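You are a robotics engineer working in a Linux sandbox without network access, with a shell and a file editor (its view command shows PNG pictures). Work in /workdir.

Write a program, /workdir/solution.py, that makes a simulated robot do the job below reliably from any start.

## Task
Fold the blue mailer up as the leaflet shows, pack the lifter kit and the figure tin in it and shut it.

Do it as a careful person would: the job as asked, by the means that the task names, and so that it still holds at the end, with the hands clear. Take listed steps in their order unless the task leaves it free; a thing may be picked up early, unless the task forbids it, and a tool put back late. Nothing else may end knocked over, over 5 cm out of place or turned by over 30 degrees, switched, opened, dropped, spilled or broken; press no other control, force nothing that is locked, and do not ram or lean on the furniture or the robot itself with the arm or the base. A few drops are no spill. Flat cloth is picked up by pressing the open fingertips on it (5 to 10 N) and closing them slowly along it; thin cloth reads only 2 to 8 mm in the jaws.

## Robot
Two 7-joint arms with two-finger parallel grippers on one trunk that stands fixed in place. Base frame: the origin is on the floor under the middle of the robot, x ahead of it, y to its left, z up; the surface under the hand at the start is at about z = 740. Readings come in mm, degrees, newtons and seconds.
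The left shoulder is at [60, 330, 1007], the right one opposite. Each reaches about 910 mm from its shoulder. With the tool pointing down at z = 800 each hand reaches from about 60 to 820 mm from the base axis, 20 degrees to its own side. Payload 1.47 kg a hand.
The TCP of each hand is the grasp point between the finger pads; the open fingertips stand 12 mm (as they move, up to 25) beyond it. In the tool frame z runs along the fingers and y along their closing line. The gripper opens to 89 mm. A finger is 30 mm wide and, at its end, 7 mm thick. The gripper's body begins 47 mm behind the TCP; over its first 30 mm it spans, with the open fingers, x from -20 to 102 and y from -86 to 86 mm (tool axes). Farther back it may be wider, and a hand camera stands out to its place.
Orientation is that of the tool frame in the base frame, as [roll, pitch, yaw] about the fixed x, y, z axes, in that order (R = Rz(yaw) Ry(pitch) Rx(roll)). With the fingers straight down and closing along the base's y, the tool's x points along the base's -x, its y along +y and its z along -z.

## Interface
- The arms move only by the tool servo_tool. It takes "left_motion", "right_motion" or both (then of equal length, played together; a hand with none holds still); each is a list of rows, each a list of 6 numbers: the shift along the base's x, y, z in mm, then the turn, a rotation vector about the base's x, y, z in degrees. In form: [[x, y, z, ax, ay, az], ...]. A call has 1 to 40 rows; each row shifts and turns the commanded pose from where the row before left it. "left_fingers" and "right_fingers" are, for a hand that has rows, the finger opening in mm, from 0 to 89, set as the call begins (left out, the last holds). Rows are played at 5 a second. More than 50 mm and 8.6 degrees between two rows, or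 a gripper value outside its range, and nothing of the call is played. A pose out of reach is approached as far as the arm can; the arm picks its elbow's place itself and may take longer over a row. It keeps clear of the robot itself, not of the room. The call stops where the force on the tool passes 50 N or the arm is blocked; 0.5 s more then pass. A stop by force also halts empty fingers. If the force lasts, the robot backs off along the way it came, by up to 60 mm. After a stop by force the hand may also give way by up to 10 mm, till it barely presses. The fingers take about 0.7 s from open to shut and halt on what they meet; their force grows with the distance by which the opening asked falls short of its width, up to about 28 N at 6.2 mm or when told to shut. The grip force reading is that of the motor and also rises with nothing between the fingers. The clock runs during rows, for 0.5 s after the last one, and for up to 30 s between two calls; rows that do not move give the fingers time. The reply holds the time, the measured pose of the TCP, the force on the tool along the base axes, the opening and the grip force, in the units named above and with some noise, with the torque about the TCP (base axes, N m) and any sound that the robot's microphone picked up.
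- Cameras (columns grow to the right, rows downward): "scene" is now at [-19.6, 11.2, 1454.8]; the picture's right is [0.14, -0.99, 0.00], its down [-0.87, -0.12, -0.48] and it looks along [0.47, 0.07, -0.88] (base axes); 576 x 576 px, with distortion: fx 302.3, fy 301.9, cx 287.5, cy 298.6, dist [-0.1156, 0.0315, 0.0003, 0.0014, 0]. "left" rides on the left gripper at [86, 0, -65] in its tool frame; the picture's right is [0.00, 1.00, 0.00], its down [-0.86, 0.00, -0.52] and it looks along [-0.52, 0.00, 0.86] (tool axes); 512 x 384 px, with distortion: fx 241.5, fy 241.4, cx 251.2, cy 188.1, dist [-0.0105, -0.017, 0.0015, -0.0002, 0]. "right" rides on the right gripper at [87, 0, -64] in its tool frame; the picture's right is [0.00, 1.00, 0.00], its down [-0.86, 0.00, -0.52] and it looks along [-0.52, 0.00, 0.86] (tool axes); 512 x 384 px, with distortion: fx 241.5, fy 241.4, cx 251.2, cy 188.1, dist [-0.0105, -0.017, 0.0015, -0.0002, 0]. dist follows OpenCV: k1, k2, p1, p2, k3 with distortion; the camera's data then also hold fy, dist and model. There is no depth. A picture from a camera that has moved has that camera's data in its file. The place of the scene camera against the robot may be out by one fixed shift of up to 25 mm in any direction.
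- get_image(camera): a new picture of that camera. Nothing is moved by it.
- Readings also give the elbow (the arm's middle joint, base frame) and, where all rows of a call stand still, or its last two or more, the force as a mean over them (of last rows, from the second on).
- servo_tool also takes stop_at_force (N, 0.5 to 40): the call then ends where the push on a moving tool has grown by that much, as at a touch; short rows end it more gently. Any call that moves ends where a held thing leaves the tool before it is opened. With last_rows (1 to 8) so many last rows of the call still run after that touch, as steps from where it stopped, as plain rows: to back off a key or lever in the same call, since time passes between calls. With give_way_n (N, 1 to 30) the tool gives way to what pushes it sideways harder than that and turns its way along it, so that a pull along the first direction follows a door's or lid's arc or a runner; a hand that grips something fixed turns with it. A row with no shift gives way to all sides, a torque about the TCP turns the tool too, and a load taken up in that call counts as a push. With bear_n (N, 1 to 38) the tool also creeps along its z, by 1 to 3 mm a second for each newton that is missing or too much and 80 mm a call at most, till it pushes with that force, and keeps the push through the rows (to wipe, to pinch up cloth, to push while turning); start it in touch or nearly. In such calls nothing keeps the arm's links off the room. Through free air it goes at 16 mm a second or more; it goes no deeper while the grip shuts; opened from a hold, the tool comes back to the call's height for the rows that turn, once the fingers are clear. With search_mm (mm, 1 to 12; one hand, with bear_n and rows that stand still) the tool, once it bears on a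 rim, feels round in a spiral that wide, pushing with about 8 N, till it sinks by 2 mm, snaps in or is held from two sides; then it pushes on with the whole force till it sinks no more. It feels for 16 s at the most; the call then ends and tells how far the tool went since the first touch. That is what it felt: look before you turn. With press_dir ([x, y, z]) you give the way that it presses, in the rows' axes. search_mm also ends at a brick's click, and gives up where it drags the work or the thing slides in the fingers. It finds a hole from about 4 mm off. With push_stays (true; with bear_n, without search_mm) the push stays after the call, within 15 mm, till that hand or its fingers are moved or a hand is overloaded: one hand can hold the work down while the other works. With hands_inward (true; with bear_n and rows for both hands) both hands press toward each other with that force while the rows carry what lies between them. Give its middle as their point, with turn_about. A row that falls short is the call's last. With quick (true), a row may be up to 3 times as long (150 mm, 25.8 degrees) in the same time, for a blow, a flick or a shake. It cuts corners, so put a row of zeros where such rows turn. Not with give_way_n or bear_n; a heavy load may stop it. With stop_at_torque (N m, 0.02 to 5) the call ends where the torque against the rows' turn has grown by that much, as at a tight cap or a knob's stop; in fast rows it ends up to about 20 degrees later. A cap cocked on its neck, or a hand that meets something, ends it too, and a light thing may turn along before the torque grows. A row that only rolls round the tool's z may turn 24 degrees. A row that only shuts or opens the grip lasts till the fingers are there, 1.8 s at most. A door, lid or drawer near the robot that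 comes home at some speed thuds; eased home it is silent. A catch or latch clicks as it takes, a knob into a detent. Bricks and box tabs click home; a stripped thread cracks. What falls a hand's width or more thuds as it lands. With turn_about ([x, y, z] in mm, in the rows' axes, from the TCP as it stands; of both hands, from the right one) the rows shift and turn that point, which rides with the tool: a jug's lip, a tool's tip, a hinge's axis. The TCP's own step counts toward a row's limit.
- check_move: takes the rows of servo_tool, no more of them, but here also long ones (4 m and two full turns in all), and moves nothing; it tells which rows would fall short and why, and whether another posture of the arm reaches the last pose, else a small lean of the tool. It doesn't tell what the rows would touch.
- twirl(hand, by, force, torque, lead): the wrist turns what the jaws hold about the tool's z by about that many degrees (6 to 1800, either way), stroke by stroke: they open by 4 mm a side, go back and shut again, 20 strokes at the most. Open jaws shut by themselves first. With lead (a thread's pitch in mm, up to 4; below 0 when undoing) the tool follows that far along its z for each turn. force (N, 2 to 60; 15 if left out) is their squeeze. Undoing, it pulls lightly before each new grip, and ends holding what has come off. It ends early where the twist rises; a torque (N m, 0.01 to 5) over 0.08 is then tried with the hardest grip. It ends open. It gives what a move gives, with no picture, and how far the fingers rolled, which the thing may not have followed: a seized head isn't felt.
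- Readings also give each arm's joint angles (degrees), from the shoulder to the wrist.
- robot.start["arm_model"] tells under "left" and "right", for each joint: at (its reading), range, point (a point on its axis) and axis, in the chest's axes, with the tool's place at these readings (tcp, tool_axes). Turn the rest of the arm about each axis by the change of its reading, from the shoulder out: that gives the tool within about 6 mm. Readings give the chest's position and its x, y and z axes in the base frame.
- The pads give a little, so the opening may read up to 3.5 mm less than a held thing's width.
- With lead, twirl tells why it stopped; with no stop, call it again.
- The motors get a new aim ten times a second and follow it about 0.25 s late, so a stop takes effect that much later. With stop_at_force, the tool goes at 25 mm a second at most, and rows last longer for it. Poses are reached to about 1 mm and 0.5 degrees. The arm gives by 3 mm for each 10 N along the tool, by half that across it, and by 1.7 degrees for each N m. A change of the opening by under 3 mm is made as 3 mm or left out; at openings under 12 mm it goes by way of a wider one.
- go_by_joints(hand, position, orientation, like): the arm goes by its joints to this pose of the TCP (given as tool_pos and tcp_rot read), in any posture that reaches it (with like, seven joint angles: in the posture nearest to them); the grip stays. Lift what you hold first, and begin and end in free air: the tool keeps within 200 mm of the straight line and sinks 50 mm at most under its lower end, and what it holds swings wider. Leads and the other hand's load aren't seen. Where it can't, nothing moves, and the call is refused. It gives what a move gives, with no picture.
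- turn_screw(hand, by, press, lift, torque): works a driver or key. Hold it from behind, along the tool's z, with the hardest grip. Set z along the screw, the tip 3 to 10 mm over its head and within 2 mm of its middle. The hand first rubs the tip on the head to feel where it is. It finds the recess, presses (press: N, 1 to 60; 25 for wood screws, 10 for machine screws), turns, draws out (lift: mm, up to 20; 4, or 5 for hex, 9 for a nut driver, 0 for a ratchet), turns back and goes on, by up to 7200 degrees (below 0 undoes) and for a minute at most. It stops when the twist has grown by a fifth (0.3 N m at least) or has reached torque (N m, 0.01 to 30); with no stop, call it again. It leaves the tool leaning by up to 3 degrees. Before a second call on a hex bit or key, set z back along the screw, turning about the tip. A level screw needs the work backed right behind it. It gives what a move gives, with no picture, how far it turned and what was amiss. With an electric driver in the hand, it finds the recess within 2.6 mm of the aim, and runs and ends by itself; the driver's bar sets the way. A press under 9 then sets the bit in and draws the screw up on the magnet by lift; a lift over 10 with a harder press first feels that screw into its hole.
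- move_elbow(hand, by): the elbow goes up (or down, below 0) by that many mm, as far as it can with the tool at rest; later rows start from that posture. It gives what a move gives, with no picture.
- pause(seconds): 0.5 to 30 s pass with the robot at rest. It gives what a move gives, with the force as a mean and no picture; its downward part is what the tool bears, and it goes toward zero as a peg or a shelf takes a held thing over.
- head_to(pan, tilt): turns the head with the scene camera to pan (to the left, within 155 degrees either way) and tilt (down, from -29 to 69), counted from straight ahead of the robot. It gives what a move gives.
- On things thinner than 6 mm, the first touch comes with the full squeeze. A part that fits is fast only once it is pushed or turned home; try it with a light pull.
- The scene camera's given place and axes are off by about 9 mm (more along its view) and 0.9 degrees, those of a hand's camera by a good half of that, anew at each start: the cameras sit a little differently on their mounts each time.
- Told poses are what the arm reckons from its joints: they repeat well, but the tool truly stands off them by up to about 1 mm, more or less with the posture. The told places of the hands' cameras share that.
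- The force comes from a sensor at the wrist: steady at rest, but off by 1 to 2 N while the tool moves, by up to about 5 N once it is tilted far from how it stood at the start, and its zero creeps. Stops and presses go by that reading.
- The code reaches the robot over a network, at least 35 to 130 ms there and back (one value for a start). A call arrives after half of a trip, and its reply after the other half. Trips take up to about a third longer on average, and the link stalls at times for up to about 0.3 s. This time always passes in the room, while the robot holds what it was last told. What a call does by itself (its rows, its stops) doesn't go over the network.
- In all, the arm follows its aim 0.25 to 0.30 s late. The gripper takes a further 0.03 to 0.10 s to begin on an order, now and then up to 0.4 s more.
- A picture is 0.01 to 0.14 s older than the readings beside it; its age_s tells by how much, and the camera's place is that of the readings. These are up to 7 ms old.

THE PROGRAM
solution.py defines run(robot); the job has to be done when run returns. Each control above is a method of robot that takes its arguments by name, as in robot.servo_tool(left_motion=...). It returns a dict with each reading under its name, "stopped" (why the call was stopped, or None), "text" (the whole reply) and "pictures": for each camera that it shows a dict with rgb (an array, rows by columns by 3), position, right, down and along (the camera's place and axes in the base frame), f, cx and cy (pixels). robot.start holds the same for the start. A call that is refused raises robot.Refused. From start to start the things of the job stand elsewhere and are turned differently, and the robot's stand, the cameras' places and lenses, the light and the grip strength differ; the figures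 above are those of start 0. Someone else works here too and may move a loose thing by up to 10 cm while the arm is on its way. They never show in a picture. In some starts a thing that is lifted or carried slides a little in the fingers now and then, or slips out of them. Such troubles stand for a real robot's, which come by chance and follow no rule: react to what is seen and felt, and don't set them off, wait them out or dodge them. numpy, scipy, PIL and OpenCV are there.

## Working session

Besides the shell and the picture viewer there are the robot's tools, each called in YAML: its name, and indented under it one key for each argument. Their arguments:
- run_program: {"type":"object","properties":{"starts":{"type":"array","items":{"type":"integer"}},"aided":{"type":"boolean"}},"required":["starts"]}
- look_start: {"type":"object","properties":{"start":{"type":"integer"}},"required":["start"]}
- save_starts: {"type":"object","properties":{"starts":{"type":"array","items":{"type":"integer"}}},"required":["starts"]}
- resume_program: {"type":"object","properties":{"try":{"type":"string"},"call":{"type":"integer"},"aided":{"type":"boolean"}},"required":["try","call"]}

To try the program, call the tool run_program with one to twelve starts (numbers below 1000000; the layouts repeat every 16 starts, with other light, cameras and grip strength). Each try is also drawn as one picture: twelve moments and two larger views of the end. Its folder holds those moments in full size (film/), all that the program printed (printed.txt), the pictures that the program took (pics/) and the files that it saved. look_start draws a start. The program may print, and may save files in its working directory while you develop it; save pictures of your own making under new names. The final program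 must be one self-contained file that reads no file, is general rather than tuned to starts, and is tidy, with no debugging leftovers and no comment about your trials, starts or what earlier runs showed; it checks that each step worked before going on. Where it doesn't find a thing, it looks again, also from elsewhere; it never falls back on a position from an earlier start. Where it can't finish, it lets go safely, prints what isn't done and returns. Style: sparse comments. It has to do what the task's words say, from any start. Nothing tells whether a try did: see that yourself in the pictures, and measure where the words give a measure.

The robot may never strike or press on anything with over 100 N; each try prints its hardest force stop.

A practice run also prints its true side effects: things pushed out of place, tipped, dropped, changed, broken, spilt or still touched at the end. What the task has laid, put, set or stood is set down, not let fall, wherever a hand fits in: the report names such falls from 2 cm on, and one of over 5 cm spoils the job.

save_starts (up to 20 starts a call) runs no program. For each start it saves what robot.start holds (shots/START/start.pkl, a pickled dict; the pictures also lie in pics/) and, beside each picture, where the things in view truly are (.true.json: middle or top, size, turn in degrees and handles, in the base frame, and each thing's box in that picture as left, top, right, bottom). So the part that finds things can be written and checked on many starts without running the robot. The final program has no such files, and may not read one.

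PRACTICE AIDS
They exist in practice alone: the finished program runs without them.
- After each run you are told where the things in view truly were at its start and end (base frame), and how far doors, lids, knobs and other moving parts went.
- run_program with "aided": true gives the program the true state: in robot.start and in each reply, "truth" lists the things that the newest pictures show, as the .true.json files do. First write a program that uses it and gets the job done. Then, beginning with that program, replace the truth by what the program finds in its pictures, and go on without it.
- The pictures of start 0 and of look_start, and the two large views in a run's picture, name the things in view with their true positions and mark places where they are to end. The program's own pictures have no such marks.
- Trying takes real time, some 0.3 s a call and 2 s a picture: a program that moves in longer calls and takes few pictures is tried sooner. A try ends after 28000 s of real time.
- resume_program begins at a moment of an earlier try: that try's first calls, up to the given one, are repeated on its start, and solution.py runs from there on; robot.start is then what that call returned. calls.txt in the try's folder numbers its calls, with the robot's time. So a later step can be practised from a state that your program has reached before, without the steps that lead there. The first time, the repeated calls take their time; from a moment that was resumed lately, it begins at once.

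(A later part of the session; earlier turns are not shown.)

```bash
cd /workdir; cat src/b_eyes.py src/c_arms.py
```

```text
class Eyes:
    """Keeps the mailer's place and hinge angles, by fitting the card to the edges in pictures."""

    CAMERAS = "left", "right", "scene"

    def __init__(self, robot):
        self.robot, self.card = robot, Card()
        self.place = vec(400, 150, 0)
        self.angles = dict.fromkeys(self.card.names, 0)
        self.mounts = np.zeros((3, 7))
        self.tints = dict.fromkeys(self.CAMERAS, 0.66)
        self.fixed = set()
        self.survey, self.goods = [], {}
        self.inland = self.room = None

    def frame(self):
        return vec(*self.place[:2], TABLE), turn(Z, self.place[2])

    def state(self):
        return np.r_[self.place, list(self.angles.values())]

    def keep(self, state):
        self.place = state[:3]
        self.angles.update(zip(self.card.names, state[3:]))

    def view(self, camera):
        picture = self.robot.get_image(camera=camera)["pictures"][camera]
        return View(camera, picture, self.mounts[self.CAMERAS.index(camera)], self.tints[camera])

    def fit(self, views, state, slack, play, reaches):
        """Robust least squares; `slack` and `play` tell how far the state and the mounts may be expected to be out."""
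        size = len(state)
        start = np.r_[state, self.mounts.ravel()]
        now, stiffness = start.copy(), np.r_[slack, np.ravel(play)] ** -2.0
        for reach in reaches:
            rotations, shifts = folded = self.card.fold(now[:size])
            axes = np.einsum("nij,nj->ni", rotations, self.card.axes)
            pivots = np.einsum("nij,nj->ni", rotations, self.card.pivots) + shifts
            normal, pull = np.diag(stiffness), stiffness * (start - now)
            for view in views:
                match, (eye, sight) = view.match(self.card, folded, reach), view.pose()
                moment = np.radians(np.cross(match.points, match.gain))
                slope, first = np.zeros((len(moment), len(now))), size + 7 * self.CAMERAS.index(view.camera)
                slope[:, :2] = match.gain[:, :2]
                slope[:, 2] = moment[:, 2] - np.radians(np.cross(vec(*now[:2], 0), match.gain)[:, 2])
                slope[:, 3:size] = moment @ axes.T - np.radians(match.gain @ np.cross(axes, pivots).T)
                slope[:, 3:size] *= self.card.carries[match.panel, :-1]
                slope[:, first:first + 7] = np.c_[-match.gain @ sight, (np.radians(np.cross(eye, match.gain)) - moment) @ sight,
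                                                  np.ones(len(moment))]
                weight = 0.3 * match.merit / (1 + (4 * match.offset / reach) ** 2)
                normal += slope.T @ (weight[:, None] * slope)
                pull += slope.T @ (weight * match.offset)
            now += np.linalg.solve(normal, pull)
            self.mounts[:] = now[size:].reshape(3, 7)
        return now[:size]

    def support(self, views, state, reach=3):
        """How many edge points the pictures bear out, and how many they deny."""
        folded = self.card.fold(state)
        matches = [view.match(self.card, folded, reach) for view in views]
        return sum(match.merit.sum() for match in matches), sum(match.against.sum() for match in matches)

    def search(self, views, state, yaws):
        """The place at which the card's shadow, cast from each camera onto the table, covers most blue."""
        maps = [view.from_above(view.layers[..., 1] - view.layers[..., 2]) for view in views]
        best = -np.inf, state
        for yaw in yaws:
            rotations, shifts = self.card.fold(np.r_[state[:2], yaw, state[3:]])
            score = 0
            for view, seen in zip(views, maps):
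                eye, shadow = view.pose()[0], np.zeros((201, 201), np.float32)
                for outline, rotation, shift in zip(self.card.outlines, rotations, shifts):
                    rays = outline @ rotation.T + shift - eye
                    flat = eye[:2] + rays[:, :2] * (eye[2] - TABLE) / np.maximum(-rays[:, 2:], 30) - state[:2]
                    cv2.fillPoly(shadow, [np.int32(np.round(flat[:, ::-1] / CELL + 100))], 1)
                score = score + cv2.filter2D(seen, -1, shadow, borderType=cv2.BORDER_CONSTANT)
            cell = np.unravel_index(score[:170].argmax(), score.shape)
            if score[cell] > best[0]:
                best = score[cell], np.r_[GRID[cell][:2], yaw, state[3:]]
        return best[1]

    def find_blank(self):
        self.mounts[:] = 0
        for pan, tilt in ((12, 60), (-15, 55), (40, 55)):
            self.robot.head_to(pan=pan, tilt=tilt)
            view = self.view("scene")
            state = self.search([view], self.state(), range(-180, 180, 4))
            state = self.fit([view], state, [10, 10, 5] + [1e-3] * len(self.angles), np.full((3, 7), 1e-3), (8, 6, 4, 4))
            borne_out, denied = self.support([view], state, 5)
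            if borne_out > max(90, 2 * denied):
                self.keep(state)
                self.survey = [view]
                return
        raise Failed("the flat mailer is not to be seen")

    def collect(self, camera):
        self.survey.append(self.view(camera))

    def calibrate(self):
        """Finds how the cameras sit on their mounts, and the card's tint in each; returns whether all views agree."""
        fixed, hands = [1e-3] * len(self.angles), self.survey[1:-1]
        play = [[5, 5, 5, 0.6, 0.6, 0.6, 1]] * 2 + [[20, 20, 20, 1, 1, 1, 0.3]]
        state = self.search(hands, self.state(), self.place[2] + np.arange(-6, 7, 2))
        self.mounts[2, :3] += self.survey[0].pose()[1].T @ np.r_[(state - self.state())[:2], 0]
        state = self.fit(self.survey, state, [30, 30, 10] + fixed, play, (14, 14, 10, 10, 7, 5, 4, 3, 3, 3))
        self.keep(state)
        origin, axes = self.frame()
        face = origin + np.moveaxis(np.mgrid[-100:250:10, -60:61:10, 3:4], 0, -1)[:, :, 0] @ axes.T
        for camera in self.CAMERAS:
            tints = np.ravel([sample(view.tint, view.project(face)) for view in self.survey if view.camera == camera])
            self.tints[camera] = float(np.median(tints[(tints > 0) & (tints < 0.85)]))
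        return all(borne_out > 3 * denied for borne_out, denied in (self.support([view], state) for view in self.survey))

    def scan(self, views, state, hinge):
        index = 3 + self.card.names.index(hinge)
        angles = state[index] + np.arange(-150, 151, 1.5 if hinge in ("back", "lid") else 3)
        best = -np.inf, state
        for angle in angles[(angles > (-110 if hinge == "lid" else -12)) & (angles < 125)]:
            trial = state.copy()
            trial[index] = angle
            score = np.subtract(*self.support(views, trial, 5)) - 0.04 * abs(angle - state[index])
            if score > best[0]:
                best = score, trial
        return best[1]

    def refine(self, views, state, hinges):
        slack = [8, 8, 4] + [8 if name in hinges else 0.01 if name in self.fixed else 2.5 for name in self.angles]
        play = [[0.7, 0.7, 0.7, 0.1, 0.1, 0.1, 0.2]] * 2 + [[4, 4, 4, 0.3, 0.3, 0.3, 0.2]]
        mounts = self.mounts.copy()
        state = self.fit(views, state, slack, play, (9, 7))
        for hinge in hinges:
            state = self.scan(views, state, hinge)
        self.mounts[:] = mounts
        state = self.fit(views, state, slack, play, (8, 6, 4, 3, 3, 3))
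        support = self.support(views, state)
        self.mounts[:] = mounts
        return state, *support

    def track(self, hinges):
        """Measures the mailer anew; the named hinges may stand anywhere. Returns whether it was found."""
        views, expected = [self.view(camera) for camera in self.CAMERAS], self.state()
        best = self.refine(views, expected, hinges)
        for loose in hinges, [name for name in self.angles if name in hinges or name not in self.fixed]:
            if best[1] > max(220, 7 * best[2]):
                break
            other = self.refine(views, self.search(views, expected, expected[2] + np.arange(-40, 41, 4)), loose)
            if other[1] - other[2] > 1.1 * (best[1] - best[2]) + 15:
                best = other
        self.quality = best[1:]
        if best[1] < max(100, 2.5 * best[2]):
            return False
        self.keep(best[0])
        return True

    def spot(self, name, view, foot=10):
        """Fits the thing's rounded box to the patch of its colour: its foot's middle and its heading, or None."""
        size, eye = vec(*GOODS[name]), view.pose()[0]
        redness, yellowness = np.moveaxis(-np.diff(np.log(view.rgb + 4)), 2, 0)
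        if name == "lifter kit":
            mask, radius = (yellowness > 0.55) & (yellowness > redness + 0.38) & (redness > -0.1), 1
        else:
            mask, radius = (redness > 0.35) & (redness > yellowness + 0.12), 2.5
        _, labels = cv2.connectedComponents(cv2.dilate(np.uint8(mask), np.ones((3, 3))))
        corners = (np.argwhere(np.ones((2, 2, 2))) - 0.5) * (size - 2 * radius) + size * Z / 2
        ways = np.array([cos(np.arange(0, 360, 10)), sin(np.arange(0, 360, 10))])
        best = 1.5, None
        for label in np.flatnonzero(np.bincount(labels[mask], minlength=1) > 60):
            pixels = cv2.convexHull(np.float32(np.argwhere((labels == label) & mask)[:, ::-1]))[:, 0]
            rays = view.rays(pixels)
            top = eye + rays * (TABLE + foot + size[2] - eye[2]) / np.minimum(rays[:, 2:], -0.05)
            middle, sides, angle = cv2.minAreaRect(np.float32(top[:, :2]))
            if not 0.6 < max(sides) / size[0] < 1.6 or read_map(self.inland, vec(*middle)) < 0:
                continue

            def misses(guess):
                points = guess[:3] + corners @ turn(Z, guess[3]).T
                rounding = radius * view.picture["f"] / np.linalg.norm(points - eye, axis=1, keepdims=True)
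                gaps = (view.project(points) @ ways + rounding).max(0) - (pixels @ ways).max(0) - guess[4]
                return np.r_[gaps / (1 + gaps ** 2) ** 0.25, (guess[2] - TABLE - foot) / 4, 2 * (guess[4] - 0.5)]

            found = least_squares(misses, [*middle, TABLE + foot, angle + 90 * (sides[0] < sides[1]), 0.5])
            if np.linalg.norm(found.fun) / 6 < best[0]:
                best = np.linalg.norm(found.fun) / 6, (found.x[:3], found.x[3])
        self.miss = best[0]
        return best[1]

    def find_good(self, name, cameras, foot=10):
        for camera in cameras:
            found = self.spot(name, self.view(camera), foot)
            if found:
                self.goods[name] = found
                return True
        return False

    def map_table(self):
        """Notes, from the survey's scene picture, how far each spot lies from the table's edge and from other things."""
        view = self.survey[0]
        red, green, blue = np.moveaxis(np.log(view.from_above(view.rgb) + 4), 2, 0)
        origin, axes = self.frame()
        blank = np.uint8(self.card.panel_at((GRID - origin) @ axes) >= 0)
        near = cv2.distanceTransform(1 - blank, cv2.DIST_L2, 3) * CELL
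        off = [part - np.median(part[(near > 10) & (near < 60)]) for part in (red - green, green - blue, green)]
        wood = (np.abs(off[0]) < 0.14) & (np.abs(off[1]) < 0.25) & (off[2] > -0.6)
        wood = cv2.morphologyEx(np.uint8(wood), cv2.MORPH_OPEN, np.ones((3, 3))) > 0
        _, labels = cv2.connectedComponents(np.uint8(wood | (near < 10)), connectivity=4)
        free = labels == labels[blank > 0][0]
        table = np.zeros_like(blank)
        cv2.fillConvexPoly(table, cv2.convexHull(np.argwhere(free & wood)[:, ::-1].astype(np.int32)), 1)
        things = cv2.morphologyEx(table & ~free, cv2.MORPH_OPEN, np.ones((7, 7)))
        self.inland, self.room = depth_map(table), depth_map(1 - things)
        for name in GOODS:
            self.goods[name] = self.spot(name, view)

    def clear_place(self, flat):
        """The place that suits the arms best, with room for the card and the hands."""
        places = np.moveaxis(np.mgrid[300:481:10, 50:281:10, -12:13:2], 0, -1).reshape(-1, 3).astype(float)
        x, y, yaw = places.T

        def lack(depths, points, margin):
            u, v = np.transpose(points)[..., None]
            spots = np.stack([x + u * cos(yaw) - v * sin(yaw), y + u * sin(yaw) + v * cos(yaw)], -1)
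            return np.maximum(margin - read_map(depths, spots).min(0), 0)

        goods = np.zeros(GRID.shape[:2], np.uint8)
        for name, found in self.goods.items():
            if found:
                goods |= (np.abs((GRID - found[0]) @ turn(Z, found[1]))[..., :2] < np.divide(GOODS[name][:2], 2)).all(-1)
        end = 270 if flat else 215
        reach = [(u, v) for u in (-50, 0, 50) for v in (-228, 228)] + [(end, v) for v in (-70, 0, 70)]
        reach += [(u, v) for u in (-110, 110, 190) for v in (-135, 135)]
        cost = lack(self.room, reach, 14) + lack(self.inland, [(-DEPTH, -WIDTH), (-DEPTH, WIDTH)], 30)
        if not flat:
            cost += lack(depth_map(1 - goods), [(-60, -290), (-24, -290), (12, -290), (-90, -240), (90, -240)], 15)
        strain = ((x - 420) / 15) ** 2 + ((y - 140) / 30) ** 2 + ((yaw - 2) / 2) ** 2
        return places[np.argmin(3 * cost + strain + np.hypot(x - self.place[0], y - self.place[1]) / 20)]


class Arms:
    """Plays paths of poses given in the mailer's frame."""

    def __init__(self, robot):
        self.robot = robot
        self.reply = robot.start
        self.origin, self.axes = vec(0, 0, TABLE), np.eye(3)
        self.aim = {side: self.measured(side) for side in HAND}
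        self.clicked = False

    def measured(self, side):
        angles = self.reply[HAND[side] + "_tcp_rot"]
        return (vec(*self.reply[HAND[side] + "_tool_pos"]),
                Rotation.from_euler("xyz", angles, degrees=True).as_matrix())

    def settle(self, *sides):
        self.aim.update({side: self.measured(side) for side in sides})

    def local(self, pose):
        return self.axes.T @ (pose[0] - self.origin), self.axes.T @ pose[1]

    def pose(self, side):
        return self.local(self.aim[side])

    def position(self, side):
        return self.local(self.measured(side))[0]

    def force(self, side):
        return self.axes.T @ self.reply[HAND[side] + "_ft_force"]

    def opening(self, side):
        return self.reply[HAND[side] + "_gripper_width"]

    def holds_card(self, side):
        return 1.5 < self.opening(side) < 5.5

    def rows(self, paths, step):
        rows = {side: [] for side in paths}
        for k in range(max(map(len, paths.values()))):
            legs = {}
            for side, path in paths.items():
                position, rotation = path[min(k, len(path) - 1)]
                old, new = self.aim[side], (self.origin + self.axes @ position, self.axes @ rotation)
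                legs[side] = np.r_[new[0] - old[0], Rotation.from_matrix(new[1] @ old[1].T).as_rotvec(degrees=True)]
                self.aim[side] = new
            size = max(max(np.linalg.norm(leg[:3]) / step, np.linalg.norm(leg[3:]) / 8) for leg in legs.values())
            count = max(1, int(np.ceil(size - 1e-6)))
            for side, leg in legs.items():
                rows[side] += [(leg / count).tolist()] * count
        return rows

    def play(self, paths, fingers=None, step=40, slack=15, **options):
        """Returns whether the paths were played to their end, or False after a touch that was asked for."""
        rows, short = self.rows(paths, step), False
        options.update({HAND[side] + "_fingers": float(width) for side, width in (fingers or {}).items()})
        for first in range(0, max(map(len, rows.values())), 40):
            motion = {HAND[side] + "_motion": part[first:first + 40] for side, part in rows.items()}
            self.reply = self.robot.servo_tool(**motion, **options)
            self.clicked |= "click" in str(self.reply.get("heard"))
            short |= "out of reach" in self.reply["text"]
            if self.reply["stopped"]:
                break
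        stopped = self.reply["stopped"]
        gap = max(np.linalg.norm(self.measured(side)[0] - self.aim[side][0]) for side in paths)
        if stopped or short or "bear_n" in options:
            self.settle(*paths)
        if stopped and not (fingers if "left the tool" in stopped else "stop_at_force" in options):
            raise Failed(stopped)
        if short and not stopped and gap > slack:
            raise Failed("a pose is out of the arm's reach")
        return not stopped

    def move(self, side, path, fingers=None, **options):
        return self.play({side: path}, None if fingers is None else {side: fingers}, **options)

    def nudge(self, side, *by, **options):
        return self.move(side, [shifted(self.pose(side), *by)], **options)

    def travel(self, paths, fingers=None):
        """A move that ends in free air, where the measured pose is the commanded one."""
        self.play(paths, fingers, slack=60)
        self.settle(*paths)

    def fly(self, side, path, fingers=None):
        self.travel({side: path}, None if fingers is None else {side: fingers})

    def posture(self, side, pose, elbow, wrist):
        """Joint angles for a pose, with the upper arm leant outward by about `elbow` and the last joint near `wrist`."""
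        model = self.robot.start["arm_model"][HAND[side]]
        position, rotation = self.origin + self.axes @ pose[0] - self.robot.start["chest position"], self.axes @ pose[1]

        def misses(joints):
            axes, shift, points = np.eye(3), np.zeros(3), []
            for point, axis, angle in zip(np.array(model["point"]), model["axis"], joints - model["at"]):
                points.append(shift + axes @ point)
                axes = axes @ turn(unit(vec(*axis)), angle)
                shift = points[-1] - axes @ point
            return np.r_[shift + axes @ model["tcp"] - position,
                         200 * (axes @ np.transpose(model["tool_axes"]) - rotation).ravel(),
                         30 * (unit(points[3] - points[0]) - (0, side * sin(elbow), cos(elbow)))]

        lowest, highest = np.transpose(model["range"]) + [[8], [-8]]
        lowest[1:3] = 15
        return least_squares(misses, [*POSTURE, wrist], bounds=(lowest, highest)).x

    def swing_to(self, side, pose, elbow, wrist=-80):
        """Goes through free air by the joints, since rows would let the elbow drift."""
        angles = Rotation.from_matrix(self.axes @ pose[1]).as_euler("xyz", degrees=True)
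        position, like = self.origin + self.axes @ pose[0], self.posture(side, pose, elbow, wrist)
        try:
            self.reply = self.robot.go_by_joints(hand=HAND[side], position=position.tolist(),
                                                 orientation=angles.tolist(), like=like.tolist())
        except self.robot.Refused:
            return self.fly(side, [pose])
        self.settle(side)
        require(not self.reply["stopped"], self.reply["stopped"])

    def grip(self, side, width):
        self.move(side, [self.pose(side)] * 4, width)
        return self.opening(side)

    def touch(self, side, depth, force=2):
        """Goes down slowly; returns whether it met something."""
        return not self.nudge(side, 0, 0, -depth, step=1.5, stop_at_force=force)

    def bear(self, side, force):
        self.nudge(side, 0, 0, 0, bear_n=force, push_stays=True, press_dir=[0, 0, -1])

    def wait(self, seconds):
        self.reply = self.robot.pause(seconds=seconds)
```

```bash
cd /workdir; sed -n 1,330p src/d_steps.py
```

```text
def park_pose(side):
    """In the base frame, clear of the scene camera's view."""
    return vec(400, 390 * side, TABLE + 320), pointing(-side * V - U / 2, 15 * side)


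def rest_pose(side, middle):
    """In the base frame, with the mailer in the hand camera's view."""
    return vec(np.clip(middle[0] - 20, 345, 430), middle[1] + 200 * side, TABLE + 260), pointing(-side * V, 55 * side)


def survey_poses(side, middle):
    """In the base frame, three views of the flat mailer from different sides."""
    for camera, sideways, back in (-U - side * V / 3, 10, 0), (U - side * V / 2, 10, -15), (-side * V, 31, 0):
        rotation = pointing(camera, side * sideways, back)
        position = middle + vec(20, 0, 0) - rotation @ (vec(86, 0, -65) + 300 * vec(-0.52, 0, 0.86))
        stretch = (position - WRIST * rotation[:, 2] - SHOULDER * (1, side, 1)) * (1, 1, 0)
        yield position - stretch * max(0, 1 - 540 / np.linalg.norm(stretch)), rotation


def slanted(side, lean=45):
    """Fingers down and inward. The tool is rolled, or the wrist's limit would force the elbow far out."""
    return pointing(turn(Z, 1.15 * lean * side) @ -U, lean * side)


def ready_pose(side):
    return vec(-24, 220 * side, 190), pointing(-U, 49 * side)


def front_grip(angle, sink=0):
    """Holds the front wall, folded to an angle."""
    pivot = vec(-DEPTH, 0, SKIN - sink)
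    return swing((pivot + vec(0, -30 - LEAN / 3, 59.4), pointing(V, -LEAN)), pivot, V, angle - 90)


def floor_grip(floor):
    """Holds the front wall while the floor is raised about the back crease."""
    pose = front_grip(np.interp(floor, [45, 80, 96], [90, 80, 72]))
    return shifted(pose, 2 * DEPTH * (1 - cos(floor)), 0, 2 * DEPTH * sin(floor))


def wall_grip(side, lean, front=90, v=40):
    """Holds the upright front wall from one side, out of the other hand's way."""
    pose = vec(-DEPTH, v * side, 60), pointing(-side * V, lean * side)
    return swing(pose, vec(-DEPTH, 0, SKIN), V, front - 90)


def tuck_grip(side, back=90, lid=0, tuck=0):
    pose = vec(DEPTH, 35 * side, 216), pointing(-side * V, 30 * side)
    pose = swing(pose, vec(DEPTH, 0, RIM + LID), V, -tuck)
    pose = swing(pose, vec(DEPTH, 0, RIM), V, -lid)
    return swing(pose, vec(DEPTH, 0, SKIN), V, 90 - back)


def flap_push(side, root, toward, angle, radius, gap=0):
    """A shut finger against a flap that swings on an upright crease, from sideways to `toward` u."""
    along = vec(toward * sin(angle), side * cos(angle), 0)
    normal = vec(-toward * cos(angle), side * sin(angle), 0)
    rotation = ready_pose(side)[1]
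    offset = SKIN + np.abs(normal @ rotation) @ (15, 4.6, 0) + gap
    return tip(root + radius * along + offset * normal, rotation)


def lid_point(lid, back_from_tuck, gap=0):
    """A point on the lid's outer face."""
    along, normal = vec(-sin(lid), 0, cos(lid)), vec(cos(lid), 0, sin(lid))
    return vec(DEPTH, -15, RIM) + (LID - back_from_tuck) * along + (SKIN + gap) * normal


def lid_push(lid, back_from_tuck, opening, tilt=0, gap=0):
    """The rear finger of the open jaws on the lid."""
    rotation = turn(V, -tilt) @ pointing(V)
    return tip(lid_point(lid, back_from_tuck, gap), rotation, opening, np.sign(rotation[0, 1]))


def lid_wedge(lid, tuck):
    """One fingertip on the lid and one on the tuck flap: the pose and the opening."""
    along, normal = vec(-sin(lid + tuck), 0, cos(lid + tuck)), vec(cos(lid + tuck), 0, sin(lid + tuck))
    span = lid_point(lid, 38) - (lid_point(lid, 0, -SKIN) + 30 * along + SKIN * normal)
    opening = np.linalg.norm(span)
    return lid_push(lid, 38, opening, np.degrees(np.arctan2(span[2], span[0]))), opening


class Job:
    def __init__(self, robot):
        self.robot, self.arms, self.eyes = robot, Arms(robot), Eyes(robot)
        self.angles = self.eyes.angles
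        self.attempt, self.holder, self.laden = 0, None, False

    def look(self, *hinges):
        if not self.eyes.track(hinges):
            raise Failed("the mailer is not to be seen")
        self.arms.origin, self.arms.axes = self.eyes.frame()

    def confirm(self, *hinges):
        before = self.eyes.place
        self.look(*hinges)
        require(np.abs(self.eyes.place - before).max() < 12, "the mailer has moved")

    def park(self, *sides):
        for side in sides:
            self.arms.swing_to(side, self.arms.local(park_pose(side)), 35)

    def rest(self, ways):
        """Takes hands by the given ways to where their cameras see the mailer."""
        arms = self.arms
        arms.play({side: way or [arms.pose(side)] for side, way in ways.items()}, slack=np.inf)
        for side in ways:
            arms.swing_to(side, arms.local(rest_pose(side, arms.origin)), 35 if side == LEFT else 60)
        arms.travel({side: [arms.pose(side)] for side in ways}, dict.fromkeys(ways, 89))

    def pin(self, side, point, rotation, force):
        arms = self.arms
        arms.fly(side, [tip(point + 30 * Z, rotation), tip(point + 11 * Z, rotation)], 0)
        require(arms.touch(side, 16), "the card is not under the finger")
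        arms.bear(side, force)
        self.confirm("back")

    def pinch(self, side, where, opening, *hinges):
        arms = self.arms
        arms.fly(side, [shifted(backed(where(), 70), 0, 0, 20), backed(where(), 55)], opening)
        self.confirm(*hinges)
        arms.move(side, [backed(where(), 45), where()])
        arms.grip(side, 0)
        require(arms.holds_card(side), "the card is not in the jaws")

    def let_go(self, side, opening):
        self.arms.grip(side, opening)
        self.holder = None if side == self.holder else self.holder
        away = backed(self.arms.pose(side), 70)
        self.rest({side: [away, (vec(min(away[0][0], 50), 170 * side, 270), away[1])]})

    def retreat(self):
        """Sets down what the hand carries, lets go of everything and draws both hands back."""
        arms = self.arms
        arms.settle(*HAND)
        if self.laden and arms.opening(RIGHT) > 30:
            arms.touch(RIGHT, 100, 3)
        self.laden = False
        for side in RIGHT, LEFT:
            if np.linalg.norm(arms.aim[side][0] - rest_pose(side, arms.origin)[0]) > 20:
                self.let_go(side, min(arms.opening(side) + 20, 89))

    def take_stock(self):
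        loose = [name for name in self.angles if name not in self.eyes.fixed]
        if not self.eyes.track(loose):
            self.park(LEFT, RIGHT)
            self.look(*loose)
        self.gather()

    def gather(self):
        self.arms.origin, self.arms.axes = self.eyes.frame()
        self.rest({LEFT: [], RIGHT: []})
        self.look()

    def survey(self):
        arms = self.arms
        arms.travel({side: [arms.local(park_pose(side))] for side in HAND}, dict.fromkeys(HAND, 89))
        self.park(LEFT, RIGHT)
        for _ in range(3):
            self.eyes.find_blank()
            for side in HAND:
                for pose in survey_poses(side, self.eyes.frame()[0]):
                    arms.fly(side, [arms.local(pose)])
                    self.eyes.collect(HAND[side])
                self.park(side)
            self.eyes.collect("scene")
            if self.eyes.calibrate():
                self.eyes.map_table()
                return self.gather()
        raise Failed("the cameras do not agree on the mailer")

    def slide_to(self, side, goal):
        """Slides the mailer over the table by its front wall, first away from the goods."""
        arms, held, start = self.arms, self.arms.pose(side), self.eyes.place
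        aside = start + np.r_[arms.axes[:2, 1] * 20, 0]
        path = []
        for place in [aside] + [aside + (goal - aside) * k for k in sweep(0, 1, 0.1)]:
            axes = turn(Z, place[2])
            path.append(arms.local((vec(*place[:2], arms.origin[2]) + axes @ held[0], axes @ held[1])))
        arms.move(side, path, step=15)
        self.eyes.place = goal
        self.confirm("back")

    def front_edge(self):
        """How far and how steeply the front edge stands from the back crease."""
        floor, wall = self.angles["floor"], self.angles["floor"] + self.angles["front"]
        out, up = 2 * DEPTH * cos(floor) + WALL * cos(wall), 2 * DEPTH * sin(floor) + WALL * sin(wall)
        return np.hypot(out, up), np.degrees(np.arctan2(up, out))

    def pry_front_edge(self):
        """Lifts the front edge by friction on the side of a fingertip, so that it stays a little off the table."""
        arms, rotation, reach = self.arms, turn(V, 3) @ pointing(V), self.front_edge()[0]
        above = tip((DEPTH - reach + 15, -30, 9), rotation)
        arms.fly(RIGHT, [shifted(above, 0, 0, 30), above], 0)
        require(arms.touch(RIGHT, 12), "the front wall is not under the finger")
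        start = shifted(above, -26, 0, arms.position(RIGHT)[2] - above[0][2] + 1)
        arms.fly(RIGHT, [shifted(start, 26, 0, 10), shifted(start, 0, 0, 10), start])
        if not arms.touch(RIGHT, 6.5, 1.5):
            arms.nudge(RIGHT, 0, 0, start[0][2] - 3.3 - arms.position(RIGHT)[2])
        slack = arms.force(RIGHT)[0]
        arms.nudge(RIGHT, 8, 0, 0, step=2)
        for _ in range(6):
            if slack - arms.force(RIGHT)[0] > 4:
                break
            arms.nudge(RIGHT, 2, 0, 0, step=1)
        foot = arms.pose(RIGHT)
        arms.move(RIGHT, [shifted(foot, reach * (1 - cos(a)) + 1.2 * np.sqrt(a), 0, reach * sin(a))
                          for a in np.r_[0.3, 0.7, 1.2, 2:36]], step=8)
        arms.fly(RIGHT, [shifted(arms.pose(RIGHT), -12, 0, 0), shifted(arms.pose(RIGHT), -30, 0, 0)])

    def lift_front_edge(self):
        """Raises the floor about the back crease with one finger under the front edge, then grips the front wall."""
        arms, (reach, start) = self.arms, self.front_edge()
        start = max(start, 7)

        def under(angle):
            lean = np.interp(angle, [7, 50], [14, LEAN])
            rotation = turn(V, np.interp(angle, [50, 80], [-20, -10])) @ pointing(V, -lean)
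            point = DEPTH - (reach - 3) * cos(angle), -32, SKIN + reach * sin(angle)
            return tip(point, rotation, 60, -1, beyond=np.interp(angle, [7, 40, 80], [14, 11, 24]))

        arms.move(RIGHT, [shifted(under(start), -15, 0, 50), shifted(under(start), -15, 0, 0), under(start)], 60)
        arms.move(RIGHT, [under(a) for a in sweep(start, 80, 3)])
        arms.move(RIGHT, [floor_grip(80)] * 4, 0, step=8)
        require(arms.holds_card(RIGHT), "the front wall is not in the jaws")

    def raise_front_wall(self):
        """Takes the flat front wall by its faces and lowers the floor again, which leaves the wall upright."""
        arms, leaning = self.arms, pointing(U, 40, 15)
        arms.swing_to(LEFT, (vec(85, 30, 120), leaning), 30)
        arms.swing_to(RIGHT, (vec(-100, -50, 130), pointing(V, -10)), 40)
        self.confirm()
        self.angles.update(floor=self.angles["floor"] + self.angles["back"], back=0)
        self.pin(LEFT, vec(92, -20, 0), leaning, 20)
        for _ in range(3):
            if self.front_edge()[1] < 4:
                self.pry_front_edge()
                self.confirm("floor", "front")
        require(self.front_edge()[1] >= 4, "the front edge does not come up")
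        self.lift_front_edge()
        arms.move(RIGHT, [floor_grip(a) for a in sweep(80, 96, 4)])
        arms.wait(4)
        arms.move(RIGHT, [floor_grip(a) for a in sweep(96, 50, 4)])
        self.rest({LEFT: [shifted(arms.pose(LEFT), 0, 20, 40), (vec(85, 170, 190), pointing(U, 40))]})
        arms.move(RIGHT, [floor_grip(a) for a in sweep(50, 0, 5)])
        self.angles.update(floor=0, front=90, back=44)

    def fold_front_wall(self):
        arms = self.arms
        if self.angles["front"] < 45:
            self.raise_front_wall()
        else:
            self.pinch(RIGHT, lambda: front_grip(self.angles["front"]), 40, "front")
            arms.move(RIGHT, [front_grip(a) for a in sweep(self.angles["front"], 90, 4)])
            self.angles["front"] = 90
        self.look("back")
        self.slide_to(RIGHT, self.eyes.clear_place(flat=True))
        over = 147 + 2 * self.attempt
        arms.move(RIGHT, [front_grip(a, np.interp(a, [138, 147], [0, 4]))
                          for a in np.r_[sweep(90, 138, 4), sweep(138, over, 2)]])
        arms.wait(4 + 3 * self.attempt)
        arms.move(RIGHT, [front_grip(a) for a in sweep(over, 87, 6)])
        self.let_go(RIGHT, 40)
        self.angles["front"] = 86
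        self.look("floor", "front", "back")
        require(self.angles["front"] > 74, "the front wall does not stay up")

    def fold_back_wall(self):
        arms, leaning = self.arms, pointing(-U, -40)

        def behind(angle, radius=200):
            point = (DEPTH + radius * cos(angle) + SKIN * sin(angle), -20,
                     SKIN + radius * sin(angle) - SKIN * cos(angle))
            return tip(point, pointing(-U, 20, np.interp(radius, [60, 200], [15, 0])), across=15)

        def beyond(height=None):
            now = self.angles["back"] + 0.7 * self.angles["lid"]
            end = DEPTH + (WALL + LID + TUCK) * cos(now) + 12
            return tip((end, -20, height or 205 * sin(max(now - 15, 10))), pointing(-U, 20), across=15)

        self.angles.update(floor=0, back=self.angles["back"] + self.angles["floor"])
        inward = [behind(a, r) for a, r in zip(np.linspace(132, 140, 8), np.linspace(200, 55, 8))]
        arms.travel({RIGHT: [(vec(-10, -170, 110), leaning)],
                     LEFT: [(vec(120, 150, 260), pointing(-U - V, 30)), beyond(230)]}, {LEFT: 0, RIGHT: 0})
        self.pin(RIGHT, vec(0, -138, 0), leaning, 18)
        start = max(self.angles["back"] + 0.7 * self.angles["lid"] - 15, 10)
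        arms.move(LEFT, [beyond()] + [behind(a, np.interp(a, [15, 40], [205, 200])) for a in sweep(start, 132, 4)]
                  + inward + [behind(a, 55) for a in sweep(140, 149 + 2 * self.attempt, 3)])
        arms.wait(4 + 3 * self.attempt)
        arms.move(LEFT, inward[::-1] + [behind(a) for a in sweep(132, 75, 8)])
        self.rest({LEFT: [(vec(140, 60, 290), pointing(-U, 20)), (vec(100, 220, 290), pointing(-U - V, 30))],
                   RIGHT: [shifted(arms.pose(RIGHT), 0, -10, 40), ready_pose(RIGHT)]})
        self.angles["back"] = 80
        self.look("front", "back")
        require(self.angles["back"] > 70, "the back wall does not stay up")
        self.angles["floor"] = 0
        self.eyes.fixed.add("floor")

    def fold_flap(self, side, root, toward, radii, over):
        def pushing(angle, gap=0):
            radius = np.interp(angle, [0, 50, 90, 137], radii)
            return flap_push(side, root, toward, angle, radius, gap)

        arms, start = self.arms, pushing(0, 14)
        arms.swing_to(side, ready_pose(side), *((20, 120) if side == LEFT else (55, -120)))
        arms.fly(side, [shifted(start, 0, 70 * side, 50), shifted(start, 0, 40 * side, 0)], 0)
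        arms.move(side, [start])
        arms.move(side, [pushing(a) for a in np.r_[0, sweep(0, over + 4 * self.attempt, 6)]], step=8)
        arms.wait(3 + 2 * self.attempt)
        arms.fly(side, [pushing(a) for a in sweep(over, 84, 12)]
                 + [shifted(pushing(84), 0, 60 * side, 35), ready_pose(side)])

    def fold_ears(self, side):
        ears, lean = (("ear", side, 1), ("ear", side, -1)), 45 if side == LEFT else 30
        self.pinch(-side, lambda: wall_grip(-side, lean, self.angles["front"]), 55, "front")
        self.arms.move(-side, [wall_grip(-side, lean)], step=4)
        self.angles["front"] = 90
        self.look("back")
        if side == RIGHT:
            self.park(RIGHT)
            for name in GOODS:
                self.eyes.find_good(name, ["scene"])
            self.rest({RIGHT: []})
            self.slide_to(LEFT, self.eyes.clear_place(flat=False))
        for ear, radii, over in zip(ears, ([40, 38, 32, 43], [36, 30, 32, 43]), (163, 154)):
            if self.angles[ear] < 76:
                self.fold_flap(side, vec(ear[2] * DEPTH, side * 85, 15), -ear[2], radii, over)
                self.angles[ear] = 85
        self.rest({side: []})
        self.let_go(-side, 50)
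```

```bash
cd /workdir; sed -n 331,600p src/d_steps.py; cat src/z_dev.py
```

```text
        self.look("front", "back", *ears)
        require(min(self.angles[ear] for ear in ears) >= 76, f"the {HAND[side]} ears do not stay in")

    def hold_tuck(self, side):
        def now(share=1):
            back, lid, tuck = (self.angles[name] for name in ("back", "lid", "tuck"))
            return tuck_grip(side, 90 + share * (back - 90), share * lid, share * tuck)

        if self.holder == side:
            return
        if self.holder:
            self.let_go(self.holder, 70)
            self.look("lid")
        self.pinch(side, now, 70)
        self.holder = side
        self.arms.move(side, [now(share) for share in sweep(1, 0, 0.2)])
        self.angles.update(back=90, lid=0, tuck=0)
        self.look()

    def roll_side(self, side):
        """Raises a side wall and rolls its inner wall over the ears; the other hand holds the tuck flap."""
        arms, leaning, upright = self.arms, slanted(side), pointing(-U)
        strips = [(name, side) for name in ("outer", "top", "inner")]

        def at(v, z, rotation, opening=0, finger=0):
            return tip((-24, side * v, z), rotation, opening, finger)

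        def raising(angle, opening=0):
            radius = np.interp(angle, [5, 45], [125, 113])
            return at(WIDTH + radius * cos(angle) + 5 * sin(angle),
                      SKIN + radius * sin(angle) - 5 * cos(angle) * min(1, angle / 45), leaning, opening, -side)

        def rolling(angle):
            radius, gap = np.interp(angle, [90, 180], [50, 42]), np.interp(angle, [90, 180], [SKIN, 3])
            rotation = slanted(side, np.interp(angle, [90, 170], [45, 0]))
            return at(WIDTH + radius * cos(angle) + gap * sin(angle),
                      RIM + radius * sin(angle) - gap * cos(angle), rotation, 50, -side)

        self.hold_tuck(-side)
        held, steep = arms.pose(-side), slanted(side, 30)
        pivot, roll = (WIDTH, 7.5) if ("outer", -side) in self.eyes.fixed else (220, 5.2)
        arms.swing_to(side, (ready_pose(side)[0], leaning), 25 if side == LEFT else 50)
        arms.fly(side, [at(236, 60, steep)], 0)
        arms.play({side: [at(236, 13, steep)], -side: [swing(held, vec(0, -side * pivot, 0), U, side * roll)]}, step=15)
        arms.move(side, [at(226, 13, slanted(side, 42)), at(212, 13, leaning)], step=15)
        arms.move(-side, [shifted(held, 0, 0, -2)], step=5)
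        arms.move(side, [raising(a) for a in sweep(6, 75, 4)])
        arms.move(side, [raising(75, w) for w in (17, 34, 50)] + [raising(a, 50) for a in sweep(75, 84, 3)], 50)
        arms.move(side, [rolling(a) for a in sweep(80, 180, 4)])
        arms.clicked = False
        arms.move(side, [at(v, z, upright, 50) for v, z in ((71, 40), (75, 30), (85, 20), (85, 10))], step=4)
        for attempt in range(3):
            if attempt:
                arms.move(side, [at(85, 80, upright, 50)] * 3 + [at(85, 10, upright, 50)], 50, step=10)
            for v, width in ((83, 28), (83, 16), (85, 0)):
                arms.move(side, [at(v, 10, upright, 50)] * 4, width)
            require(7.5 < arms.opening(side) < 12, f"the {HAND[side]} wall is not between the jaws")
            arms.grip(side, 40)
            arms.fly(side, [at(85, 80, upright, 40)])
            arms.grip(side, 0)
            arms.move(side, [shifted(at(85, 71, upright), 8 * attempt, 0, 0)])
            arms.nudge(side, 0, 0, -11 - attempt, step=1.5)
            arms.fly(side, [at(85, 85, upright)])
            if arms.clicked:
                break
        self.rest({side: [at(85, 110, upright), (vec(-24, 230 * side, 200), upright)]})
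        arms.move(-side, [held])
        locked = strips + [("ear", side, 1), ("ear", side, -1)]
        self.angles.update(dict.fromkeys(locked + ["front", "back"], 90))
        self.look(strips[0])
        require(arms.clicked and self.angles[strips[0]] > 80, f"the {HAND[side]} wall does not click home")
        locked += ["front", "back"] * (("outer", -side) in self.eyes.fixed)
        self.angles.update(dict.fromkeys(locked, 90))
        self.eyes.fixed.update(locked)

    def fold_wing(self, side):
        wing = "wing", side
        self.hold_tuck(-side)
        self.fold_flap(side, vec(DEPTH, side * 77, 122), -1, [42, 36, 36, 43], 159)
        self.rest({side: []})
        self.angles[wing] = 89
        self.look(wing)
        require(self.angles[wing] > 81, f"the {HAND[side]} wing does not stay in")

    def lay_lid_back(self):
        """Bends the tuck flap in and the lid back, so that a hand fits into the box."""
        def bend(*stages):
            arms.move(RIGHT, [tuck_grip(RIGHT, 90, *angles) for start, end in zip(stages, stages[1:])
                              for angles in np.linspace(start, end, 2 + int(np.abs(np.subtract(start, end)).max() / 4))])

        arms = self.arms
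        self.pinch(LEFT, lambda: wall_grip(LEFT, 15, v=25), 30)
        if self.holder != RIGHT:
            self.pinch(RIGHT, lambda: tuck_grip(RIGHT, 90, self.angles["lid"], self.angles["tuck"]), 50, "lid", "tuck")
        bend((self.angles["lid"], self.angles["tuck"]), (-85, 85), (-103, 135))
        arms.wait(4 + 3 * self.attempt)
        bend((-103, 135), (-47, 72))
        self.let_go(RIGHT, 50)
        self.let_go(LEFT, 25)
        self.angles.update(lid=-49, tuck=73)
        self.look("lid", "tuck")
        require(self.angles["lid"] < -36 and self.angles["tuck"] > 58, "the lid does not stay back")

    def where_is(self, name):
        """The middle of the thing's underside and the way to hold it."""
        foot, heading = self.eyes.goods[name]
        heading = (heading + 45) % 180 - 45
        return self.arms.local((foot, pointing(vec(cos(heading), sin(heading), 0))))

    def seek(self, name):
        self.park(RIGHT)
        for pan, tilt in (12, 60), (-25, 55), (-50, 55):
            self.robot.head_to(pan=pan, tilt=tilt)
            if self.eyes.find_good(name, ["scene", "right", "left"]):
                break
        else:
            self.eyes.goods[name] = None
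        self.robot.head_to(pan=12, tilt=60)
        require(self.eyes.goods[name], f"the {name} is not to be seen")

    def pick(self, name):
        arms, (_, width, height) = self.arms, GOODS[name]
        if self.attempt or not self.eyes.goods[name]:
            self.seek(name)
        foot, rotation = self.where_is(name)
        for hover in 170, 65, 65, 65:
            arms.fly(RIGHT, [tip(foot + hover * Z, rotation)], width + 16)
            require(self.eyes.find_good(name, ["right"]), f"the {name} is not where it was")
            before, (foot, fresh) = foot, self.where_is(name)
            rotation = fresh if hover > 100 or fresh[:, 0] @ rotation[:, 0] > 0 else turn(Z, 180) @ fresh
            if hover < 100 and np.linalg.norm((foot - before)[:2]) < 5:
                break
        grasp = tip(foot + (height - 10) * Z, rotation, width)
        arms.move(RIGHT, [shifted(grasp, 0, 0, 25)])
        require(arms.move(RIGHT, [grasp], step=5, stop_at_force=6), f"the fingers do not fit round the {name}")
        require(abs(arms.grip(RIGHT, width - 5) - width) < 3.5, f"the {name} is not in the jaws")

    def put_in(self, name, floor):
        arms, (_, width, height) = self.arms, GOODS[name]
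        square, lift = pointing(V), height - 10
        (u, v, _), rotation = arms.pose(RIGHT)
        way = [((u, v, 36), rotation), ((-30, min(v, -185), 36), square), ((-30, -175, 36), square),
               ((-30, -160, 80), square), ((-30, -10, 80), square), ((0, 0, 76), square), ((0, 0, floor + 18), square)]
        self.laden = True
        arms.move(RIGHT, [tip(point + lift * Z, turned, width) for point, turned in way], step=20)
        require(abs(arms.opening(RIGHT) - width) < 3.5, f"the {name} has slipped out")
        arms.move(RIGHT, [tip((0, 0, max(18, floor + lift - 2)), square, width)], step=2, stop_at_force=3)
        arms.grip(RIGHT, width + 5)
        self.laden = False
        arms.move(RIGHT, [tip((0, 0, 80), square, width)], step=20)
        self.rest({RIGHT: [tip((-30, -10, 110), square), (vec(-30, -10, 200), square)]})

    def lies_in_box(self, name, floor):
        if not self.eyes.find_good(name, ["right", "left", "scene"], floor):
            return False
        foot, rotation = self.where_is(name)
        span = np.abs(rotation[:2, :2]) @ GOODS[name][:2] / 2
        return (np.abs(foot[:2] - (5, 0)) + span < (48, 76)).all() and foot[2] < floor + 12

    def pack(self, name, floor):
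        if self.attempt and self.lies_in_box(name, floor):
            return
        self.pick(name)
        self.put_in(name, floor)
        self.look()
        require(self.lies_in_box(name, floor), f"the {name} is not in the box")

    def hold_corner(self):
        """Presses on the left wall, with its outer edge nested between the fingertips."""
        arms, rotation = self.arms, pointing(U, 60)

        def at(v, z):
            return tip((0, v, z), rotation, 10, np.sign(rotation[2, 1]))

        arms.fly(LEFT, [at(200, 180), at(150, 110), at(100, RIM + 4)], 10)
        arms.move(LEFT, [at(82.7, RIM + 4)], step=4)
        require(arms.touch(LEFT, 7), "the left wall is not under the finger")
        arms.bear(LEFT, 15)
        arms.wait(1)
        self.confirm("lid", "tuck")

    def bring_lid_over(self):
        def behind(lid, gap=0):
            point = lid_point(lid, 15) if lid > 0 else lid_point(lid, 0, -SKIN) + vec(2 + gap, 0, -15)
            return tip(point, pointing(-U, -25), across=15)

        arms, lid = self.arms, min(self.angles["lid"], 0)
        start = behind(lid, 14)
        arms.fly(RIGHT, [(vec(40, -150, 260), pointing(V - U)), (vec(*start[0][:2], 250), start[1]), start], 0)
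        arms.move(RIGHT, [behind(a) for a in sweep(lid - 3, 76, 4)])
        arms.wait(3 + 2 * self.attempt)
        self.rest({RIGHT: [behind(a) for a in sweep(76, 15, 8)] + [shifted(behind(15), 0, 0, 70)]})
        self.angles["lid"] = 31
        self.look("lid", "tuck")
        require(self.angles["lid"] > 18, "the lid does not come over")

    def tuck_in(self):
        """Bends the tuck flap under between two fingertips and presses the lid down; returns its height."""
        arms, lid = self.arms, min(self.angles["lid"], 40)
        start = lid_push(lid, 22, 80, gap=9)
        arms.fly(RIGHT, [shifted(start, 0, -60, 80), shifted(start, 0, 0, 50), start], 80)
        arms.move(RIGHT, [lid_push(lid + (48 - lid) * k, 22 + 16 * k, 80, -14 * k) for k in sweep(0, 1, 0.15)])
        for tuck in (68, 85, 102, 118):
            pose, opening = lid_wedge(48, tuck)
            arms.move(RIGHT, [pose] * 2, opening)
        arms.move(RIGHT, [lid_wedge(a, 118)[0] for a in sweep(48, 68, 2)])
        pose, opening = lid_wedge(69, 100)
        arms.move(RIGHT, [pose] * 2, opening)
        arms.move(RIGHT, [lid_push(71, 38, 60)] * 2, 60)
        down = arms.move(RIGHT, [lid_push(a, 38, 60, -5) for a in sweep(71, 90, 2)], stop_at_force=10)
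        arms.nudge(RIGHT, 0, 0, 28)
        if down or arms.position(RIGHT)[2] < 125:
            arms.fly(RIGHT, [tip((-38, 0, RIM + 22), pointing(V))] * 3 + [tip((-38, 0, RIM + 12), pointing(V))], 0)
            arms.touch(RIGHT, 16, 6)
            arms.wait(2)
        return arms.position(RIGHT)[2] - 24.5

    def shut(self):
        arms = self.arms
        self.hold_corner()
        if self.angles["lid"] <= 18:
            self.bring_lid_over()
        height = self.tuck_in()
        self.rest({RIGHT: [shifted(arms.pose(RIGHT), 0, 0, 60), (vec(-30, -150, 220), pointing(V))]})
        self.rest({LEFT: [shifted(arms.pose(LEFT), 0, 15, 20), shifted(arms.pose(LEFT), 0, 90, 100)]})
        self.angles.update(lid=91, tuck=89)
        self.look("lid")
        require(height < RIM + 3 and self.angles["lid"] > 80, "the lid is not shut")

    def insist(self, step, *arguments):
        """Runs a step; after trouble it lets go, measures the mailer anew and tries again."""
        for self.attempt in range(4):
            try:
                if self.attempt:
                    self.retreat()
                    self.take_stock()
                return step(*arguments)
            except (Failed, self.robot.Refused) as trouble:
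                print("Trouble:", trouble)
        self.retreat()
        raise Failed("it has not worked in four attempts")

    def work(self):
        steps = [("front wall", self.fold_front_wall), ("back wall", self.fold_back_wall),
                 ("right ears", self.fold_ears, RIGHT), ("left ears", self.fold_ears, LEFT),
                 ("left wall", self.roll_side, LEFT), ("right wall", self.roll_side, RIGHT),
                 ("right wing", self.fold_wing, RIGHT), ("left wing", self.fold_wing, LEFT),
                 ("tuck flap", self.lay_lid_back), ("packing the kit", self.pack, "lifter kit", 3),
                 ("packing the tin", self.pack, "figure tin", 22), ("shutting the lid", self.shut)]
        try:
            self.survey()
            while steps:
                self.insist(*steps[0][1:])
                steps.pop(0)
        except (Failed, self.robot.Refused) as trouble:
            print(f"Not done ({trouble}):", ", ".join(step[0] for step in steps))


def run(robot):
    Job(robot).work()


# ---- development shim ----
import sys, pickle, time
np.set_printoptions(precision=1, suppress=True, linewidth=200)
def truth_name(h):
    if isinstance(h,str): return {'front':'front wall','back':'back wall','lid':'lid','tuck':'tuck flap','floor':'blue mailer'}[h]
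    s=HAND[h[1]]
    if h[0]=='ear': return f"{s} {'back' if h[2]>0 else 'front'} ear"
    return s+' '+{'outer':'outer wall','top':'wall top','inner':'inner wall','wing':'lid wing'}[h[0]]
def short(h): return h if isinstance(h,str) else h[0][:3]+'LR'[h[1]<0]+('' if len(h)<3 else 'bf'[h[2]<0])
class Spy:
    def __init__(s,robot):
        s.r=robot; s.start=robot.start; s.Refused=robot.Refused; s.n=0; s.rec=[]; s.log=[]; s.job=None; s.T={}; s.stamp={}; s.looks=[]; s.snap={'maps':None}
    def where(s):
        f=sys._getframe(2); w=[]
        while f:
            if f.f_locals.get('self').__class__.__name__=='Job' and f.f_code.co_name not in('look','insist','work','track'): w.append(f'{f.f_code.co_name}:{f.f_lineno}')
            f=f.f_back
        return '<'.join(w[:1]+w[1:][-1:])
    def __getattr__(s,name):
        def call(**kw):
            try: o=getattr(s.r,name)(**kw)
            except s.Refused as e: print('!!Refused',name,str(e)[:200]); raise
            s.n+=1; w=s.where(); j=s.job; e=j.eyes
            s.snap[s.n]=dict(state=e.state(),mounts=e.mounts.copy(),tints=dict(e.tints),fixed=set(e.fixed),goods=dict(e.goods),holder=j.holder,aim=None if o.get('stopped') or 'bear_n' in kw else dict(j.arms.aim))
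            if e.room is not None: s.snap['maps']=s.snap['maps'] or [np.int16(np.clip(m,-100,100)) for m in(e.inland,e.room)]
            if name=='get_image':
                T={t['name'].replace('blue mailer ',''):t for t in o.get('truth') or []}; s.T.update(T); s.stamp.update({k:s.n for k in T})
                s.rec.append(dict(n=s.n,cam=kw['camera'],where=w,truth=T,angles=dict(s.job.angles),place=np.array(s.job.eyes.place),reply={k:v for k,v in o.items() if k.startswith(('left_','right_'))}))
                if o.get('heard'): print(s.n,'heard',o['heard'])
            elif name in('go_by_joints','move_elbow'): print(s.n,w,name,kw['hand'],np.round(o[kw['hand']+'_joint angles']).astype(int),o[kw['hand']+'_elbow'],'!!'+o['stopped'] if o['stopped'] else '')
            elif name=='servo_tool':
                s.log.append(dict(n=s.n,where=w,kw=kw,o={k:v for k,v in o.items() if k not in('pictures','truth')}))
                a=s.job.arms; t=''
                for side,h in HAND.items():
                    if h+'_motion' in kw:
                        p=a.axes.T@(np.array(o[h+'_tool_pos'])-a.origin)
                        t+=f" {h[0]}{p} e{p-a.pose(side)[0]} F{a.axes.T@o[h+'_ft_force']} w{o[h+'_gripper_width']} j{np.round(o[h+'_joint angles']).astype(int)}"+(f" ELB{o['left_elbow'][1]:.0f}" if side==LEFT and o['left_elbow'][1]>565 else '')
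                x=[l for l in o['text'].split('\n') if 'out of reach' in l or 'heard' in l]
                st=o['stopped'] and ('touch' if 'stop_at_force' in kw and 'limit' not in o['stopped'] and 'left the' not in o['stopped'] else '!!'+o['stopped'][:110])
                print(s.n,w,t,st or '',*['!!'+l[:200] if 'reach' in l else l for l in x])
            return o
        return call
_track=Eyes.track
def track(self,h):
    s=self.robot; before=self.state(); t0=time.process_time(); r=_track(self,h)
    new={k:t for k,t in s.T.items() if s.stamp[k]>s.n-3}; m=new.get('blue mailer')
    err=m and np.r_[self.place[:2]-m['centre'][:2],self.place[2]-m['yaw']-90]
    tr={k:new.get(truth_name(k),{}).get('now',np.nan) for k in self.angles}
    s.snap[s.n]['state']=self.state()
    s.looks.append(dict(n=s.n,before=before,after=self.state(),hinges=list(h),fixed=set(self.fixed),mounts=self.mounts.copy(),tints=dict(self.tints),truth=new,ok=r))
    print(s.n,'LOOK' if r else '!!LOOK',s.where(),self.place,'err',err,'q',np.round(self.quality).astype(int),' '.join(f"{short(k)}{'*'*(k in h)}={a:.0f}/{tr[k]:.0f}" for k,a in self.angles.items() if (k in h and (len(h)<6 or abs(a)>4)) or abs(a-tr[k])>5),m and m['tilt'] and f"tilt={m['tilt']}" or '',f'{time.process_time()-t0:.0f}s')
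    return r
Eyes.track=track
_spot=Eyes.spot
def spot(self,name,view,foot=10):
    f=_spot(self,name,view,foot); t=self.robot.T.get(name)
    print(self.robot.n,'SPOT',name,view.camera,f and (f[0],round(f[1]%180)),f'miss {self.miss:.2f}','err',f and t and (f[0]-t['centre']+[0,0,t['size'][2]/2],round((f[1]-t['yaw']+90)%180-90,1)))
    return f
Eyes.spot=spot
_cal=Eyes.calibrate
def calibrate(self):
    r=_cal(self); print('CALIB',r,self.place,self.mounts.round(1).tolist(),{k:round(v,2) for k,v in self.tints.items()},[tuple(int(x) for x in self.support([v],self.state())) for v in self.survey]); return r
Eyes.calibrate=calibrate
_clear=Eyes.clear_place
def clear_place(self,flat):
    r=_clear(self,flat); print('PLACE',flat,self.place,'->',r); return r
Eyes.clear_place=clear_place
_init=Job.__init__
def init(self,robot): robot.job=self; _init(self,robot)
Job.__init__=init
_run=run
def run(robot):
    s=Spy(robot)
    try: _run(s)
    finally:
        for k in('rec','log','looks','snap'): pickle.dump(getattr(s,k),open(k+'.pkl','wb'))
        print('.'*1480)
```

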